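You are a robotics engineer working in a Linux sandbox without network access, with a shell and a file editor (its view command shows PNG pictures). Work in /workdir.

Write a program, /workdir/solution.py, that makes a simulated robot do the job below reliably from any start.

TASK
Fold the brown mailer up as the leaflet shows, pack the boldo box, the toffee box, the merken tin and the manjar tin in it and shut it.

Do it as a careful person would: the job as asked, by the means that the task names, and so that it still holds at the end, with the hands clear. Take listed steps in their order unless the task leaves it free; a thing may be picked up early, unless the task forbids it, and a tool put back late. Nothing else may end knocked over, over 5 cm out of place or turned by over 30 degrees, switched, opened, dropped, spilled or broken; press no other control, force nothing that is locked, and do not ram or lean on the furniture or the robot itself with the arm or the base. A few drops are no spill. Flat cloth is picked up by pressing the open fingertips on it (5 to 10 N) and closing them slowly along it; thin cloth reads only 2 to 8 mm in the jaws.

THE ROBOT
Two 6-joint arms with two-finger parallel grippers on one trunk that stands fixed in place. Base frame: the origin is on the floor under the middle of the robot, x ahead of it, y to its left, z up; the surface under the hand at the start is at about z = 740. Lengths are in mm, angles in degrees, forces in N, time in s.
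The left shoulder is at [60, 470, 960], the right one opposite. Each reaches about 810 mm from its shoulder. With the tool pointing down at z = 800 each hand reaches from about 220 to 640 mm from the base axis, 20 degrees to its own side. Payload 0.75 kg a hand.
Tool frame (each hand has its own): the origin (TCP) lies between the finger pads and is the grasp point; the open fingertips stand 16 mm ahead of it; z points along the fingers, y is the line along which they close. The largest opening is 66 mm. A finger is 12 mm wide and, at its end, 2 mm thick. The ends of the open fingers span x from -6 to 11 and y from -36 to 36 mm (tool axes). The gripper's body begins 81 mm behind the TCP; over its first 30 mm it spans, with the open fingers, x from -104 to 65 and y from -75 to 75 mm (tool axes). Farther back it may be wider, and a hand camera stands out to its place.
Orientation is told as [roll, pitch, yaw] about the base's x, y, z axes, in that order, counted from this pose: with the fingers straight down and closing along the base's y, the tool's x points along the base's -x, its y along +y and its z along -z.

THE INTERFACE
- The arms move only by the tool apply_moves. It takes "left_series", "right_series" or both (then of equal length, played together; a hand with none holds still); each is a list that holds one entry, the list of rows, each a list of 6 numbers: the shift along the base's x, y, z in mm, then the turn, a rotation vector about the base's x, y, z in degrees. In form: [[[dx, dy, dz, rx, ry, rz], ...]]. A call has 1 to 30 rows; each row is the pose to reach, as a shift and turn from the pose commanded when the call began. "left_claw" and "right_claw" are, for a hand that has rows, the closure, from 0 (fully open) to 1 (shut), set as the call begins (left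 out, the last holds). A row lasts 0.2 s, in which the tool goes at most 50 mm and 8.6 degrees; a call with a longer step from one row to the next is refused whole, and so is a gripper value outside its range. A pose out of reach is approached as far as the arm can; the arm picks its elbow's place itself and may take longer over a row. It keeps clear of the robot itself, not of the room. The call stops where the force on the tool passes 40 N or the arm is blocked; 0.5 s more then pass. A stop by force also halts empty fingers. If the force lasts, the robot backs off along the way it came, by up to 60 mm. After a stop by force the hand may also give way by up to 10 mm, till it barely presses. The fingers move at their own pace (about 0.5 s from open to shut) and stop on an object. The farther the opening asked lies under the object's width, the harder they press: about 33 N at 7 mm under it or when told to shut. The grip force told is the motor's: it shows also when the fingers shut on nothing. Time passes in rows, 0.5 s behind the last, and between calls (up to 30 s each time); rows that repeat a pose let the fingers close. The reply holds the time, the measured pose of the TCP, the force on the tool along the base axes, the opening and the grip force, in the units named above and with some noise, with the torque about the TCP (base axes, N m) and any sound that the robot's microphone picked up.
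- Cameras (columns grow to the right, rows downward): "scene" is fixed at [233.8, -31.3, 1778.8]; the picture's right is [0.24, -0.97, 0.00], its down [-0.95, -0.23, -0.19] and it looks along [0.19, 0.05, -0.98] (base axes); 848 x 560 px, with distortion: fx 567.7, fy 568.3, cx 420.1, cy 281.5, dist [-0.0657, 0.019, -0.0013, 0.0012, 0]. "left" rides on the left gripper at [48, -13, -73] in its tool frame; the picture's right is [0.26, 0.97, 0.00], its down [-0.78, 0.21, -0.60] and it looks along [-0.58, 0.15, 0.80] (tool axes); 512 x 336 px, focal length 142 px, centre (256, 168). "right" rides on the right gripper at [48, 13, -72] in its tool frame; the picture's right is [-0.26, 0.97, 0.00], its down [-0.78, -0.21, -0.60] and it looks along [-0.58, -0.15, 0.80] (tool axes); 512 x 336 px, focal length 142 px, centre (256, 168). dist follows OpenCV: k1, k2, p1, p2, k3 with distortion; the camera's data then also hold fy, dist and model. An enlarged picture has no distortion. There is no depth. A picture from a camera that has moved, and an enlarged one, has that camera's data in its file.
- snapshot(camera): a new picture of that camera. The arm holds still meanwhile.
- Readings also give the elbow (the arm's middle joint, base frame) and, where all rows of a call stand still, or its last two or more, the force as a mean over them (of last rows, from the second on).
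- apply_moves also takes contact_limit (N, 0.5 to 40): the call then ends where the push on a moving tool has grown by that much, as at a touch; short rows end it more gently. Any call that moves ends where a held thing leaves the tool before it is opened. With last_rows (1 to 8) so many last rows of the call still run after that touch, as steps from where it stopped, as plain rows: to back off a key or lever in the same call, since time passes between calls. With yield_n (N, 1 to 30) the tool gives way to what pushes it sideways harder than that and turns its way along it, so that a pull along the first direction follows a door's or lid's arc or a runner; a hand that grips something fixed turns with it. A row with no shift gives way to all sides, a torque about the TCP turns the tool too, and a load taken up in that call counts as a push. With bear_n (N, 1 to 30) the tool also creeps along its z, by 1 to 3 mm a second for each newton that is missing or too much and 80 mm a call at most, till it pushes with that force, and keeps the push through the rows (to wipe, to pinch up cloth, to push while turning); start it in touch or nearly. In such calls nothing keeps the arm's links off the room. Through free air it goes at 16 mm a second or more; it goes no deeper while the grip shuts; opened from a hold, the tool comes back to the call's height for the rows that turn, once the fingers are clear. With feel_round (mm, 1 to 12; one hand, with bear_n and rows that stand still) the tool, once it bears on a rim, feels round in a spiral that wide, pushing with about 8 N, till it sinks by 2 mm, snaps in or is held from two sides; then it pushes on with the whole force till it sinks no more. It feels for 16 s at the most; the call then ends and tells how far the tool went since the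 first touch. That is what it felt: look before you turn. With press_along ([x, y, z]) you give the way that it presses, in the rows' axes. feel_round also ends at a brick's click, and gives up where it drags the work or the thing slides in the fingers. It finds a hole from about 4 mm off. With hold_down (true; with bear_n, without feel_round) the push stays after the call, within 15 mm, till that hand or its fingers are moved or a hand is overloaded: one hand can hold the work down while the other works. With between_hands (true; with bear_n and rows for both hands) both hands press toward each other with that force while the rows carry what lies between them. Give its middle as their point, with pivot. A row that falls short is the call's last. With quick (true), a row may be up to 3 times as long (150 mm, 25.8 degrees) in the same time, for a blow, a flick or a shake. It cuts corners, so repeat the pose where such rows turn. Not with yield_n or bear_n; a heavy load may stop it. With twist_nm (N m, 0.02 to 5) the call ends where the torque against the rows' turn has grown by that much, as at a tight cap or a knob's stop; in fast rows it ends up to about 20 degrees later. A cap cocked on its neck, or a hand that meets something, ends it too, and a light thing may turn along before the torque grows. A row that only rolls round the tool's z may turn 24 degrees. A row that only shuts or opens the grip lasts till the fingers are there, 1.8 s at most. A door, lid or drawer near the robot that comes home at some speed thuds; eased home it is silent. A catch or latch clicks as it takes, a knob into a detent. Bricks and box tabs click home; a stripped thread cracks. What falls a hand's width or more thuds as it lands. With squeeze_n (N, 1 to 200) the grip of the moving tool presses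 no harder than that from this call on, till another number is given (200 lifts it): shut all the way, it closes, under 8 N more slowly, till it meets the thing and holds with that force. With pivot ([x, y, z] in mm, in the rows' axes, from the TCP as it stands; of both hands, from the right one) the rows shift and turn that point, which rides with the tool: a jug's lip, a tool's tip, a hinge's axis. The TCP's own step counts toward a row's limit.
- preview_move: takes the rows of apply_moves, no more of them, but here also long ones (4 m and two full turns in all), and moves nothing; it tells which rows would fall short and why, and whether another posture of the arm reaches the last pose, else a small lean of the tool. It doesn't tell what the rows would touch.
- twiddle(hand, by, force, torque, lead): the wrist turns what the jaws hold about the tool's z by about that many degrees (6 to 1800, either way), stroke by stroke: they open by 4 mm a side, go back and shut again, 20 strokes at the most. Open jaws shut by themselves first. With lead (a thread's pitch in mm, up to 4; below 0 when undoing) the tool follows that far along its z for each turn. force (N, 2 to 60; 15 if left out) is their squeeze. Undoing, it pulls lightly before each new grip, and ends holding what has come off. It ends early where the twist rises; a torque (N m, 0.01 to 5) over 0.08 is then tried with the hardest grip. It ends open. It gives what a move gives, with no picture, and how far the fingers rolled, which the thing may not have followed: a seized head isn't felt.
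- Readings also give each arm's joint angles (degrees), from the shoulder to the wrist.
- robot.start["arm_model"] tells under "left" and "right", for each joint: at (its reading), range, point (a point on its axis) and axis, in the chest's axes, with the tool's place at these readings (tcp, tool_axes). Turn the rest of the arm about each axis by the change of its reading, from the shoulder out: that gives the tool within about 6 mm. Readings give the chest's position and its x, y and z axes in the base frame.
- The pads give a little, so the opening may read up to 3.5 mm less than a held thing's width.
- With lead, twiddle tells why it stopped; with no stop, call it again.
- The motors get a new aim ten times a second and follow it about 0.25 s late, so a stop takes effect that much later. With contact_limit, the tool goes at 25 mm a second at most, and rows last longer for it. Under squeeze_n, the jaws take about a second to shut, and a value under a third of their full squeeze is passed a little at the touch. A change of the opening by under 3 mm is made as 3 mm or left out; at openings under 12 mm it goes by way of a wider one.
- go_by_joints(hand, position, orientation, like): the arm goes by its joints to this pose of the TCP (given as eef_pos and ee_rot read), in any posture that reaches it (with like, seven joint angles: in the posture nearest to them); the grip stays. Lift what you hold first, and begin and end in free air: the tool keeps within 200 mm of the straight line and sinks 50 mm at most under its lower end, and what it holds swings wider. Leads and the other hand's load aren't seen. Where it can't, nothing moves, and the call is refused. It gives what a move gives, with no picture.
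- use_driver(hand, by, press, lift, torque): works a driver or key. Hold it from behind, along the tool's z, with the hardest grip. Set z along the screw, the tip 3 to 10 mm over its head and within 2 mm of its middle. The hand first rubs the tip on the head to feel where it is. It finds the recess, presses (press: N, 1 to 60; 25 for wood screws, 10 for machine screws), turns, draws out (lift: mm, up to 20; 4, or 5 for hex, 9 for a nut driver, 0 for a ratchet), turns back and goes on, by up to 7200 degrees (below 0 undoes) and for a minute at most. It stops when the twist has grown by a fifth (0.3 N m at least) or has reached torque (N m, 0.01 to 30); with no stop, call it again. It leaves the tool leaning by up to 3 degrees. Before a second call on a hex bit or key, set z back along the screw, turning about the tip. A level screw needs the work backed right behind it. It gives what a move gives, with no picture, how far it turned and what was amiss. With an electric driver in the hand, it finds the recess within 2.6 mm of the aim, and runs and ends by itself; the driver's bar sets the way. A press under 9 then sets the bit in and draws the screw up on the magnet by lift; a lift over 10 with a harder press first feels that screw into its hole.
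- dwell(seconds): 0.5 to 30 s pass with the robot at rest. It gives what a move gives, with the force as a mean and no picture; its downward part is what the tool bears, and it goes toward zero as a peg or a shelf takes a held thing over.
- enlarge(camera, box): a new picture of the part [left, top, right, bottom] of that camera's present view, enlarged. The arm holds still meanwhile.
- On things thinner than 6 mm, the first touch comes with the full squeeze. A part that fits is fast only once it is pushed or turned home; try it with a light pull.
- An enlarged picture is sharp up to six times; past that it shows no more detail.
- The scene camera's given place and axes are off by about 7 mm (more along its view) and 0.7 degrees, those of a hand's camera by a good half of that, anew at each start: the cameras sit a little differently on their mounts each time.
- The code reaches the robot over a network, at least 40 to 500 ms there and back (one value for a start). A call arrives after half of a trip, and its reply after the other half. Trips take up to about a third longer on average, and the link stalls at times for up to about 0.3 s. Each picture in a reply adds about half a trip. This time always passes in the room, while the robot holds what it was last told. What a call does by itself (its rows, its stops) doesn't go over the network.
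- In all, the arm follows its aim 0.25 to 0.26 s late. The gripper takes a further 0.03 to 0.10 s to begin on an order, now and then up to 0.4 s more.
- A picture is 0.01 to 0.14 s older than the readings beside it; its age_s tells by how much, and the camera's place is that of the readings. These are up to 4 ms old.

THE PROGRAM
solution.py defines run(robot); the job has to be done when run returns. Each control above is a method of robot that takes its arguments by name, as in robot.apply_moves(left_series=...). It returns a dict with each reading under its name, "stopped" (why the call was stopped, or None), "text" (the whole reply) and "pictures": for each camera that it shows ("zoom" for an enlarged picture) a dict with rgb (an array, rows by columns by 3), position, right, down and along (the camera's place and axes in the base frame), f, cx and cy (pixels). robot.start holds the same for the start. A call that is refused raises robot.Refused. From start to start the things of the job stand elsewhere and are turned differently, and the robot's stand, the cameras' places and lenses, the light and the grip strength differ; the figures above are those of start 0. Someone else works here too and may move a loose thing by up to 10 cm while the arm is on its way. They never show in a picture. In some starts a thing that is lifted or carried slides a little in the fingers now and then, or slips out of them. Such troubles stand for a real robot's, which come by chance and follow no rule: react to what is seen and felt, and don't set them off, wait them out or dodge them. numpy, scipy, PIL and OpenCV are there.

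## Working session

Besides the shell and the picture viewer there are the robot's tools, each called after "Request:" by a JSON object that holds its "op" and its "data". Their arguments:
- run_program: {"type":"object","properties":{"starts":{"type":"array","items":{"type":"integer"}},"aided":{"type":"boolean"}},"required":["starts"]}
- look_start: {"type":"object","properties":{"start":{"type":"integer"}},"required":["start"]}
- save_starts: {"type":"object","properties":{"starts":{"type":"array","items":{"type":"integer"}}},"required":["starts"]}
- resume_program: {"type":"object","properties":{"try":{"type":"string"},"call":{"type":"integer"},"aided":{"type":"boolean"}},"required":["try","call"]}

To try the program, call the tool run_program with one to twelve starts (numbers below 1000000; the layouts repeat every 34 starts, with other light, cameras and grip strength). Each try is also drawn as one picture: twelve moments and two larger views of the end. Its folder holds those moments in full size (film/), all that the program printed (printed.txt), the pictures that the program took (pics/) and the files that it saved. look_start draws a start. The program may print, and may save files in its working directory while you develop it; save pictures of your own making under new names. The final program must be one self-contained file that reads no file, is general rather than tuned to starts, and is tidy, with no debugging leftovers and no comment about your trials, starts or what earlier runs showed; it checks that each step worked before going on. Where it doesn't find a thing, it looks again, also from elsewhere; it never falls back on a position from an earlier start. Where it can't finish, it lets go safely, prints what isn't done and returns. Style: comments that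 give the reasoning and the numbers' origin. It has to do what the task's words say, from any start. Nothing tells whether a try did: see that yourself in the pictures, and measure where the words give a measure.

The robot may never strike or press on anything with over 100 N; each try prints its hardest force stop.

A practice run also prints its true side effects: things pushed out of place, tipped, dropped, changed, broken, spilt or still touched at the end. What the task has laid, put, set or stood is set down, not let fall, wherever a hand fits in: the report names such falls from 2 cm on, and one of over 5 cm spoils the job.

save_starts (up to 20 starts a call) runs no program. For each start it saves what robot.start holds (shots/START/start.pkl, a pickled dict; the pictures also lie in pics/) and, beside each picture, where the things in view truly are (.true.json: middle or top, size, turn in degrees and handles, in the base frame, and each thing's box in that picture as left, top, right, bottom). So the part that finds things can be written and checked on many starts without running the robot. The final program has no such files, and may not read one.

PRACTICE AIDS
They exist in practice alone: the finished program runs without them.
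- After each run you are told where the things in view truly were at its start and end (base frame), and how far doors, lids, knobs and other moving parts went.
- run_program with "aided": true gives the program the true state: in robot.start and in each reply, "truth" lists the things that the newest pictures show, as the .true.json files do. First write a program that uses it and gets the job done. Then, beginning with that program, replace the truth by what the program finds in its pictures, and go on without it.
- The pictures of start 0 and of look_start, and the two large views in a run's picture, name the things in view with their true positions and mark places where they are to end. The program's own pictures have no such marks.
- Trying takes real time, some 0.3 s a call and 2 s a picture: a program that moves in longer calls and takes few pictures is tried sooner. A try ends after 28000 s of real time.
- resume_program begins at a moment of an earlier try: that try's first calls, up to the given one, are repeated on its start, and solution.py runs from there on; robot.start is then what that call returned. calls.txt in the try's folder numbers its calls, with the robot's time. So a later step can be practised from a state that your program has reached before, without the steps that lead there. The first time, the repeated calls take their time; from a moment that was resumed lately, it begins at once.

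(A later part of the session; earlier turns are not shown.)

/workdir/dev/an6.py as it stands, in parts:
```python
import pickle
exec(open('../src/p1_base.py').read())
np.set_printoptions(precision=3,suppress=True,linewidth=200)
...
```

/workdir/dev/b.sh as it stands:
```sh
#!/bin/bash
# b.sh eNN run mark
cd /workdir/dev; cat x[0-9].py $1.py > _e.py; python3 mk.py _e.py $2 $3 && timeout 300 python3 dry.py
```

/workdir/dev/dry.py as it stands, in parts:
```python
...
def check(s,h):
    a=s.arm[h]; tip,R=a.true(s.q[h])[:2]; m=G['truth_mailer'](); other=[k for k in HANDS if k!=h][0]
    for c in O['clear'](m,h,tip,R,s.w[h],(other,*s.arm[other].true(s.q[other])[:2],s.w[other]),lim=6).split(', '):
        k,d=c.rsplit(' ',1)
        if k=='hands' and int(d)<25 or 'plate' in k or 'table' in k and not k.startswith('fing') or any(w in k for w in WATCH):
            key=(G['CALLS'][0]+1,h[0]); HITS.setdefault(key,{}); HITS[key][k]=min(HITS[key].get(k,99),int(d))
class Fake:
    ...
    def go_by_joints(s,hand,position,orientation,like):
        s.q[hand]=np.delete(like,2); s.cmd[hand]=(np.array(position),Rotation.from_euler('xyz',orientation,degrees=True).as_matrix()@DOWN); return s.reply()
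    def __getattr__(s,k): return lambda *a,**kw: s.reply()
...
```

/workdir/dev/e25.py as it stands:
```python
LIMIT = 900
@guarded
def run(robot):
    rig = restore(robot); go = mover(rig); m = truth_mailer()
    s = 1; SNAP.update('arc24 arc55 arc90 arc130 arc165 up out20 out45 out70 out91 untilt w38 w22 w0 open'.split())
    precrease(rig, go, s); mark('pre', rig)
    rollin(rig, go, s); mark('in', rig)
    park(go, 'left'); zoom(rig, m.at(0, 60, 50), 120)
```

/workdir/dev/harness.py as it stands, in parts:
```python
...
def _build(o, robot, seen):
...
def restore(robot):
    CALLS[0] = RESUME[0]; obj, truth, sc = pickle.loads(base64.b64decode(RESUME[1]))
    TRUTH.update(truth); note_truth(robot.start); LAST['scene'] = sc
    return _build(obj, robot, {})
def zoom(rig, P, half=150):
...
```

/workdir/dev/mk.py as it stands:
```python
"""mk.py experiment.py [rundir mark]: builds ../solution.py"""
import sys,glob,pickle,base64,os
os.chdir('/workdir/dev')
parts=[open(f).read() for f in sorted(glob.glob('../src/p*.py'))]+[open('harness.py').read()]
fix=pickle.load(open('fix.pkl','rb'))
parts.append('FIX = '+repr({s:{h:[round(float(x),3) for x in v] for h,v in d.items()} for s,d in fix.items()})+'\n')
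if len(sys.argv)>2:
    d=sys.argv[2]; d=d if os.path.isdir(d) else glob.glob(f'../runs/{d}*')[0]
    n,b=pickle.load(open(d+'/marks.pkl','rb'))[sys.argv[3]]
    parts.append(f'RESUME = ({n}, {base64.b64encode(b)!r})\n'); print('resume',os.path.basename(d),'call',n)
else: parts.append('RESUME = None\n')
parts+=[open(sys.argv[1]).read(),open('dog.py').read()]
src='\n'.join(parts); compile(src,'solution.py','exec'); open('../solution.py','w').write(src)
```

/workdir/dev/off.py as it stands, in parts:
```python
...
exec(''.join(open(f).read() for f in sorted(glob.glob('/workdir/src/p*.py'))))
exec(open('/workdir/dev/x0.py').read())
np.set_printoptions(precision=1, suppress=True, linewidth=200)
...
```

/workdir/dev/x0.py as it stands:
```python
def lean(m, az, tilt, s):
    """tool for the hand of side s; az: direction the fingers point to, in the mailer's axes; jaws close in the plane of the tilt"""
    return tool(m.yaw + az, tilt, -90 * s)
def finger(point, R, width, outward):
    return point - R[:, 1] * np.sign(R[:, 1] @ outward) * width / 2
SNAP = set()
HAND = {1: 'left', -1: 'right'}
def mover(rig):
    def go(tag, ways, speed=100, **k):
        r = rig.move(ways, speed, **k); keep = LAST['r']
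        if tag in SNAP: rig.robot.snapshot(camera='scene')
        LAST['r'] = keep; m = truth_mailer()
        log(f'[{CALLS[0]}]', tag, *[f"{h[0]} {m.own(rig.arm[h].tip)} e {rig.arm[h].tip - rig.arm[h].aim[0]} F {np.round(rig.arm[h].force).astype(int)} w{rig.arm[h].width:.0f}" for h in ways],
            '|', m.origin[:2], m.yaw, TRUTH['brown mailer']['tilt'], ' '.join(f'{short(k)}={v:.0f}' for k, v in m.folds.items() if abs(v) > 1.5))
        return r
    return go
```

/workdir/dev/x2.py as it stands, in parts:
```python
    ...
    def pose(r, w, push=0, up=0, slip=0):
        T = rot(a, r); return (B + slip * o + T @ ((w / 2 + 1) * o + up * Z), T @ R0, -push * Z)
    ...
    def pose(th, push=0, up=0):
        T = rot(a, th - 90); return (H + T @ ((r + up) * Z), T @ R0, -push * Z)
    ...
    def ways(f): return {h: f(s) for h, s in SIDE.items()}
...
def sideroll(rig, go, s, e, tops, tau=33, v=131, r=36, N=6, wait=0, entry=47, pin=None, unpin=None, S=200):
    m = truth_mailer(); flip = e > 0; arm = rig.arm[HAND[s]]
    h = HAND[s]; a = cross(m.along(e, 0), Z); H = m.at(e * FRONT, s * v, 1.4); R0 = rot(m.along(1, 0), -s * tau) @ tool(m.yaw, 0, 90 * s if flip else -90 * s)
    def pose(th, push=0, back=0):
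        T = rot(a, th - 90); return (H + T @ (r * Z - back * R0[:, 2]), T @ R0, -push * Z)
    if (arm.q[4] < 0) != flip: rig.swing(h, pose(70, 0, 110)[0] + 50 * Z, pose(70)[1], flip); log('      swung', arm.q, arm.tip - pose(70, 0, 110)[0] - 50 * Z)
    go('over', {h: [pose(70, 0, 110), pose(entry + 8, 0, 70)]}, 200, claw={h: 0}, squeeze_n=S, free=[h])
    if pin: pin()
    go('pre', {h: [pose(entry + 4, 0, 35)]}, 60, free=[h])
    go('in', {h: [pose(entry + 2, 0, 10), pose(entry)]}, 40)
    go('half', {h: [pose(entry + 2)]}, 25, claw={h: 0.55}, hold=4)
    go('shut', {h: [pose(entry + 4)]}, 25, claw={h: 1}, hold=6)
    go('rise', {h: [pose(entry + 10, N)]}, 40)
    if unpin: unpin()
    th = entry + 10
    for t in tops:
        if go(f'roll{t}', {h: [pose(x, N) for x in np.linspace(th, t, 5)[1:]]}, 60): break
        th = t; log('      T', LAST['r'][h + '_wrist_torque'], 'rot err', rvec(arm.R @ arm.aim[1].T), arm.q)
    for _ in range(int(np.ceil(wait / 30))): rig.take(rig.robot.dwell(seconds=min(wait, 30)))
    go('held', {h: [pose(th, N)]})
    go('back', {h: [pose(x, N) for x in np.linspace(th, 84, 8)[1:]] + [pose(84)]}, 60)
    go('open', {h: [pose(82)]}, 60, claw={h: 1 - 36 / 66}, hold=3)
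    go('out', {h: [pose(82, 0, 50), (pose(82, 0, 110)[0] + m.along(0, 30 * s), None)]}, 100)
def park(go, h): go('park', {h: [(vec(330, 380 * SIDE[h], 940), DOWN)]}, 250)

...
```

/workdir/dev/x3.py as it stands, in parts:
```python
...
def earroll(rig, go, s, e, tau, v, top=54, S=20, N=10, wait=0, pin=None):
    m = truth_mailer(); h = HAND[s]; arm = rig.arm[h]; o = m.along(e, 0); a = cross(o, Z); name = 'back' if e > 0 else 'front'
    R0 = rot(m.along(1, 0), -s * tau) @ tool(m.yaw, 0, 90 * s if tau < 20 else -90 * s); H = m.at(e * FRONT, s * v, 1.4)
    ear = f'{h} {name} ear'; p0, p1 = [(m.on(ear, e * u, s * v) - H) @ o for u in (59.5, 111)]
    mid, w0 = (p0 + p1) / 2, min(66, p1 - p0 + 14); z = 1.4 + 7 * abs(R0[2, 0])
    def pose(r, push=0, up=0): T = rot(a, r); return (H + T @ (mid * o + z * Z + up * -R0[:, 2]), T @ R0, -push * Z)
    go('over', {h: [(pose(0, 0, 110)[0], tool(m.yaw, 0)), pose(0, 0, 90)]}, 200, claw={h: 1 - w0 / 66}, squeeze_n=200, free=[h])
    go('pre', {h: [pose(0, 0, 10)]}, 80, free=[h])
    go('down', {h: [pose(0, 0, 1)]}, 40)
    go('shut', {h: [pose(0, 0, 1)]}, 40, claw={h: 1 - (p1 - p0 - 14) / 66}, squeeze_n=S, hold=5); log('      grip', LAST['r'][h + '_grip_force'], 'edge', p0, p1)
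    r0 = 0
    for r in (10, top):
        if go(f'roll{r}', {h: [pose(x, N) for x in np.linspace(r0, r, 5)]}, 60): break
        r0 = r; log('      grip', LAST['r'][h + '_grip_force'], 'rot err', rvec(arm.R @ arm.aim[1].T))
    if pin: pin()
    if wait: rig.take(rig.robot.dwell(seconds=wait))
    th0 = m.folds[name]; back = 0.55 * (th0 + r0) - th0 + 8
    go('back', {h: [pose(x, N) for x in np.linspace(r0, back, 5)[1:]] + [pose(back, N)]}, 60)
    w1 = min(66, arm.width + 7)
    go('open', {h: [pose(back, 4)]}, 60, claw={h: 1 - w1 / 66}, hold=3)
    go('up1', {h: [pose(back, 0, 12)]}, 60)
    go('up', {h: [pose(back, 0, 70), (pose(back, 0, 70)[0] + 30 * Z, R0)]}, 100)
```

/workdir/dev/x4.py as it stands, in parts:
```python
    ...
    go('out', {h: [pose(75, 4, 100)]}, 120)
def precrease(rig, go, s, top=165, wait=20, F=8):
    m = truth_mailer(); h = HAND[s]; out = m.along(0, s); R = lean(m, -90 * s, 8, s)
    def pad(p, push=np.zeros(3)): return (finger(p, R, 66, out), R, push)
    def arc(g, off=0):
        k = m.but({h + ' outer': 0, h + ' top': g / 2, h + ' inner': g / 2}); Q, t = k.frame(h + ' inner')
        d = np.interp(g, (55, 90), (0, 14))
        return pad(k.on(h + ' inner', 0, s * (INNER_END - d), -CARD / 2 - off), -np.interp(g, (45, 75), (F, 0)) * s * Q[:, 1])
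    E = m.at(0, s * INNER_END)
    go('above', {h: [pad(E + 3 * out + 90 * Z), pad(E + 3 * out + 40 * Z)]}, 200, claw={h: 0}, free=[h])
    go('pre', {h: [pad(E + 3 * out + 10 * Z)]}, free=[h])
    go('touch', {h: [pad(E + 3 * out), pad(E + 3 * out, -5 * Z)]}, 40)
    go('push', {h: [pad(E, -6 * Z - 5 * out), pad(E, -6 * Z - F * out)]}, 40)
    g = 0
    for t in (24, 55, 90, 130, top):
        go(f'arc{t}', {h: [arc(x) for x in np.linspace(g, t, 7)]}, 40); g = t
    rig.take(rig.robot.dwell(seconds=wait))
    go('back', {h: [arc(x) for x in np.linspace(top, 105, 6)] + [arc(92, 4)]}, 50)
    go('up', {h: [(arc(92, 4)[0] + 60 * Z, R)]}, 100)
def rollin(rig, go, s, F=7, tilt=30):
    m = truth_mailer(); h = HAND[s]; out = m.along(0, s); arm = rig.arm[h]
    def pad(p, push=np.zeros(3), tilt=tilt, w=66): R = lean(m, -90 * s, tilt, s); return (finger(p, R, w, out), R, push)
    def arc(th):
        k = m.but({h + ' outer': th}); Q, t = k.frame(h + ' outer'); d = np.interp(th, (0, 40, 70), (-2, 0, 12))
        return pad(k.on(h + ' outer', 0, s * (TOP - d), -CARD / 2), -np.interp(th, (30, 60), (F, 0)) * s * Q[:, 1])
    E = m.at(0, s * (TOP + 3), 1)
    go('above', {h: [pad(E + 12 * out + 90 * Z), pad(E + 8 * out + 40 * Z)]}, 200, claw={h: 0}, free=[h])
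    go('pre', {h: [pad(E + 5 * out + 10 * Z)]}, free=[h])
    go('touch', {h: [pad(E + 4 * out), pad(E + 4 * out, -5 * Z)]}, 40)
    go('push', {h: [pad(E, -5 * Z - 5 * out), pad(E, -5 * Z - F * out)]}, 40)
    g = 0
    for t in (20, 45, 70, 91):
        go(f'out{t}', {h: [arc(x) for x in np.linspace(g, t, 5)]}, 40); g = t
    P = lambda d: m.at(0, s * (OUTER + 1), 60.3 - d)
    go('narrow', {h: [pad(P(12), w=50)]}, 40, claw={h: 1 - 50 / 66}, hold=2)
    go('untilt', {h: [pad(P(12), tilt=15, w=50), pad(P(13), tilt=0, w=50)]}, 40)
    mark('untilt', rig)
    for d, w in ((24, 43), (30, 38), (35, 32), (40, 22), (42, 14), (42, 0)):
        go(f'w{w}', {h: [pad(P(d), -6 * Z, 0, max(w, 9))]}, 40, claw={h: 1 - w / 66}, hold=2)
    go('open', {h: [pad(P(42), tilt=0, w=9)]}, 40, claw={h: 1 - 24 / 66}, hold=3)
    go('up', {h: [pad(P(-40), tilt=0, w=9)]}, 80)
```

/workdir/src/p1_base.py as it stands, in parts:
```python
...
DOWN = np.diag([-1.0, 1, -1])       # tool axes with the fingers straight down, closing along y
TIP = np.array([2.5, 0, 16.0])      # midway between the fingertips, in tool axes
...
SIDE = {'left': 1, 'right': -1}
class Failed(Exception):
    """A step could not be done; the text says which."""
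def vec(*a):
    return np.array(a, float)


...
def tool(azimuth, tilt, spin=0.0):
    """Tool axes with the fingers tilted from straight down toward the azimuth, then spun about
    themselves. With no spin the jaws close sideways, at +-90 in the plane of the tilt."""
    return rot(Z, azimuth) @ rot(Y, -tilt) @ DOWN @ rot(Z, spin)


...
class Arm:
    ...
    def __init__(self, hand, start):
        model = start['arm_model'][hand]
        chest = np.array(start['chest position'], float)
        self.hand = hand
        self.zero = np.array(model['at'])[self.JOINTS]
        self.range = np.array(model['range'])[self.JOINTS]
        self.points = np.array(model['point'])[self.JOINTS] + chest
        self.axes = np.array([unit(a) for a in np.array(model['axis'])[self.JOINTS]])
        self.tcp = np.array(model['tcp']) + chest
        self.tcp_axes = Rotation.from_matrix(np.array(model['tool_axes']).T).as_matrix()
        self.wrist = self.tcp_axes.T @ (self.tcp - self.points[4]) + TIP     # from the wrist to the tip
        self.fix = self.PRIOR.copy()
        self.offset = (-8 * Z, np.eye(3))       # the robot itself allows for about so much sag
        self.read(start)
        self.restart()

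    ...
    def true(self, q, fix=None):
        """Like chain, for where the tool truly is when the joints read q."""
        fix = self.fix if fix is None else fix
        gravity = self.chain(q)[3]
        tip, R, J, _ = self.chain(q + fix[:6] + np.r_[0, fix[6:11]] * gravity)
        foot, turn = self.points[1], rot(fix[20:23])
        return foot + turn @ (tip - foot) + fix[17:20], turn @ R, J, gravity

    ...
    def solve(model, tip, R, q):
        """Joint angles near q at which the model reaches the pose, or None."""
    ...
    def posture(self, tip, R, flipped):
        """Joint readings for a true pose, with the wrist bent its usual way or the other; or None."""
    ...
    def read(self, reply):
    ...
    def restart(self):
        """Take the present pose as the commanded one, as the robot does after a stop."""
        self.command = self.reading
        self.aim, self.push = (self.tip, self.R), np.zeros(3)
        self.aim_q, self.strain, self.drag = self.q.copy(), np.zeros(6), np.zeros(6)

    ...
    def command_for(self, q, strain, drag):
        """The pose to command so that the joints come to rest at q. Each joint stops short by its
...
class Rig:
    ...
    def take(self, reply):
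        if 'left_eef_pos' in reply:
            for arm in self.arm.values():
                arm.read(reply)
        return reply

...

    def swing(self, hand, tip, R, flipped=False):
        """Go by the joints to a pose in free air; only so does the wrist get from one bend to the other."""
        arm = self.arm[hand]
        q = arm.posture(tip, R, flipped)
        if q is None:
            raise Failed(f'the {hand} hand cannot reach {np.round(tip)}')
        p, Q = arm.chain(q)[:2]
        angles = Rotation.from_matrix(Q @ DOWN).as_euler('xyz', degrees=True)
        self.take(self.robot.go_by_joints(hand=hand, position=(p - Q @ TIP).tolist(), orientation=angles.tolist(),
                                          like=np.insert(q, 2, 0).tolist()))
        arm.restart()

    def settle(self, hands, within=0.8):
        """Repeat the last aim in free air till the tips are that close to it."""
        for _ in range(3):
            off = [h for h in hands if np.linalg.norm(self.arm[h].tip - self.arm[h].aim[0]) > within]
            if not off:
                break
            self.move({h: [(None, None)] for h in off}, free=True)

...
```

```bash
cd /workdir; python3 - <<'E'
s=open('src/p1_base.py').read()
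a=s.index('    def swing'); b=s.index('    def settle')
s=s[:a]+'''    def swing(self, hand, q):
        """Go by the joints to the angles q, through free air."""
        arm = self.arm[hand]
        if np.abs(q - arm.aim_q).max() < 3:
            return
        tip, R = arm.command_for(q, 0, 0)
        angles = Rotation.from_matrix(R @ DOWN).as_euler('xyz', degrees=True)
        reply = self.take(self.robot.go_by_joints(hand=hand, position=(tip - R @ TIP).tolist(),
                                                  orientation=angles.tolist(), like=np.insert(q, 2, 0).tolist()))
        arm.restart()
        if reply['stopped']:
            raise Failed(f'the {hand} arm was stopped on its way')
        arm.command, arm.aim, arm.aim_q = (tip, R), arm.true(q)[:2], q

    def park(self, hand):
        """Take the hand up and aside, out of the other's way and of the scene camera's view."""
        arm = self.arm[hand]
        self.swing(hand, np.r_[arm.parked[:3], arm.aim_q[3:]])

    def travel(self, hand, tip, R, flipped=False):
        """Bring the hand to a pose in free air. The wrist is turned round at the parking place."""
        arm = self.arm[hand]
        q = arm.posture(tip, R, flipped)
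        if q is None:
            raise Failed(f'the {hand} hand cannot reach {np.round(tip)}')
        if np.abs(q - arm.aim_q)[3:].max() > 45:
            self.park(hand)
            self.swing(hand, np.r_[arm.parked[:3], q[3:]])
        self.swing(hand, q)

'''+s[b:]
s=s.replace('''        self.read(start)
''','''        self.parked = self.solve(self.chain, vec(330, 380 * SIDE[hand], 950), DOWN, self.zero)
        self.read(start)
''')
open('src/p1_base.py','w').write(s)
s=open('dev/harness.py').read()
s=s.replace("    return _build(obj, robot, {})","""    out = _build(obj, robot, {})
    for h, a in getattr(out, 'rig', out).arm.items():
        a.wrist = a.tcp_axes.T @ (a.tcp - a.points[4]) + TIP; a.parked = a.solve(a.chain, vec(330, 380 * SIDE[h], 950), DOWN, a.zero)
    return out""")
open('dev/harness.py','w').write(s)
s=open('dev/x0.py').read()
s=s.replace("""    def go(tag, ways, speed=100, **k):
""","""    def go(tag, ways, speed=100, flip=False, **k):
        if tag in ('over', 'above', 'pin above'):
            for h, w in ways.items(): rig.travel(h, *w[0][:2], flip)
""").replace("    return go","    go.rig = rig\n    return go")
open('dev/x0.py','w').write(s)
s=open('dev/x2.py').read()
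s=s.replace("def park(go, h): go('park', {h: [(vec(330, 380 * SIDE[h], 940), DOWN)]}, 250)","def park(go, h): go.rig.park(h)")
import re
s=re.sub(r"    for h, s in SIDE.items\(\):\n        if rig.arm\[h\].q\[4\] < 0: .*\n","",s)
s=re.sub(r"    if \(arm.q\[4\] < 0\) != flip: .*\n","",s)
s=s.replace("200, claw={h: 0}, squeeze_n=S, free=[h])","200, flip, claw={h: 0}, squeeze_n=S, free=[h])")
open('dev/x2.py','w').write(s)
s=open('dev/x3.py').read()
s=s.replace("[(pose(0, 0, 110)[0], tool(m.yaw, 0)), pose(0, 0, 90)]","[pose(0, 0, 90)]")
open('dev/x3.py','w').write(s)
s=open('dev/dry.py').read()
s=s.replace("        s.q[hand]=np.delete(like,2);","""        q0=s.q[hand]
        for k in np.linspace(0,1,9)[1:]: s.q[hand]=q0+k*(np.delete(like,2)-q0); check(s,hand)
        s.q[hand]=np.delete(like,2);""")
open('dev/dry.py','w').write(s)
E
cd dev; ./b.sh e25 058 fe
```

```text
resume 058_start23 call 134
--- mark in at call 184

['w0', 'open', 'up']
148 arc130 l {'d405/left wing': 4}
150 arc165 l {'d405/lid': -4, 'd405/left wing': -6, 'd405/tuck': 1, 'hands': 21}
153 back l {'d405/lid': -4, 'd405/tuck': 1, 'd405/left wing': -6, 'hands': 21}
170 untilt l {'d405/lid': 2, 'd405/tuck': 5, 'd405/left wing': 5, 'hands': 5}
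172 w43 l {'d405/lid': -1, 'd405/tuck': 4, 'd405/left wing': -1, 'hands': 5}
173 w38 l {'d405/lid': -3, 'd405/tuck': 2, 'd405/left wing': -3, 'hands': 2}
175 w32 l {'d405/lid': -4, 'd405/tuck': 1, 'd405/left wing': -4, 'hands': 5}
176 w22 l {'d405/lid': -6, 'd405/tuck': 5, 'd405/left wing': -6, 'hands': 5}
178 w14 l {'d405/lid': -7, 'd405/left wing': -7, 'hands': 9}
179 w0 l {'d405/lid': -7, 'd405/left wing': -7, 'hands': 12}
181 open l {'d405/lid': -7, 'd405/left wing': -7, 'hands': 12}
183 up l {'d405/lid': 2, 'd405/left wing': 2, 'hands': 22}
```

```bash
cd /workdir/dev; sed -i 's/R = lean(m, -90 \* s, 8, s)$/R = lean(m, -90 * s, 8, -s)/; s/R = lean(m, -90 \* s, tilt, s); return/R = lean(m, -90 * s, tilt, -s); return/' x4.py
sed -i "s/k.on(h + ' inner', 0,/k.on(h + ' inner', -5,/; s/k.on(h + ' outer', 0,/k.on(h + ' outer', -5,/; s/E = m.at(0, /E = m.at(-5, /; s/lambda d: m.at(0, /lambda d: m.at(-5, /" x4.py
sed -i 's/^    precrease/    unpin(rig, go, -s); pin(go, -s, u=-10, v=38, force=14, tilt=22)\n    precrease/' e25.py; ./b.sh e25 058 fe
```

```text
resume 058_start23 call 134
EXC ve
    rows = self.plan(ways, speed)
  File "solution.py", line 242, in plan
    raise Failed(f'the {h} hand cannot reach {np.round(pose[0])}')
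sol.Failed: the left hand cannot reach [398. 112. 801.]

    raise Failed(f'the {h} hand cannot reach {np.round(pose[0])}')
sol.Failed: the left hand cannot reach [398. 112. 801.]


['push', 'out20', 'out45']
```

```bash
cd /workdir; ls; ls dev src; wc -l src/* dev/x*.py
```

```text
dev
pics
runs
shots
solution.py
src
start0
tmp
dev:
_e.py
_t.py
an1.py
an2.py
an3.py
an4.py
an5.py
an6.py
b.sh
cal_off.py
dog.py
dry.py
e1.py
e10.py
e11.py
e12.py
e13.py
e14.py
e15.py
e16.py
e17.py
e18.py
e19.py
e2.py
e20.py
e21.py
e22.py
e23.py
e24.py
e25.py
e3.py
e4.py
e5.py
e6.py
e7.py
e8.py
e9.py
fix.pkl
fric.pkl
handpic.py
harness.py
ikpart.py
kin.py
lab.py
last.sh
lg.sh
mk.py
mont.py
off.py
plan.py
truevsread.pkl
vis0.py
x0.py
x1.py
x2.py
x3.py
x4.py

src:
p1_base.py
p2_model.py
  326 src/p1_base.py
   73 src/p2_model.py
   19 dev/x0.py
   33 dev/x1.py
   91 dev/x2.py
   27 dev/x3.py
   54 dev/x4.py
  623 total
```

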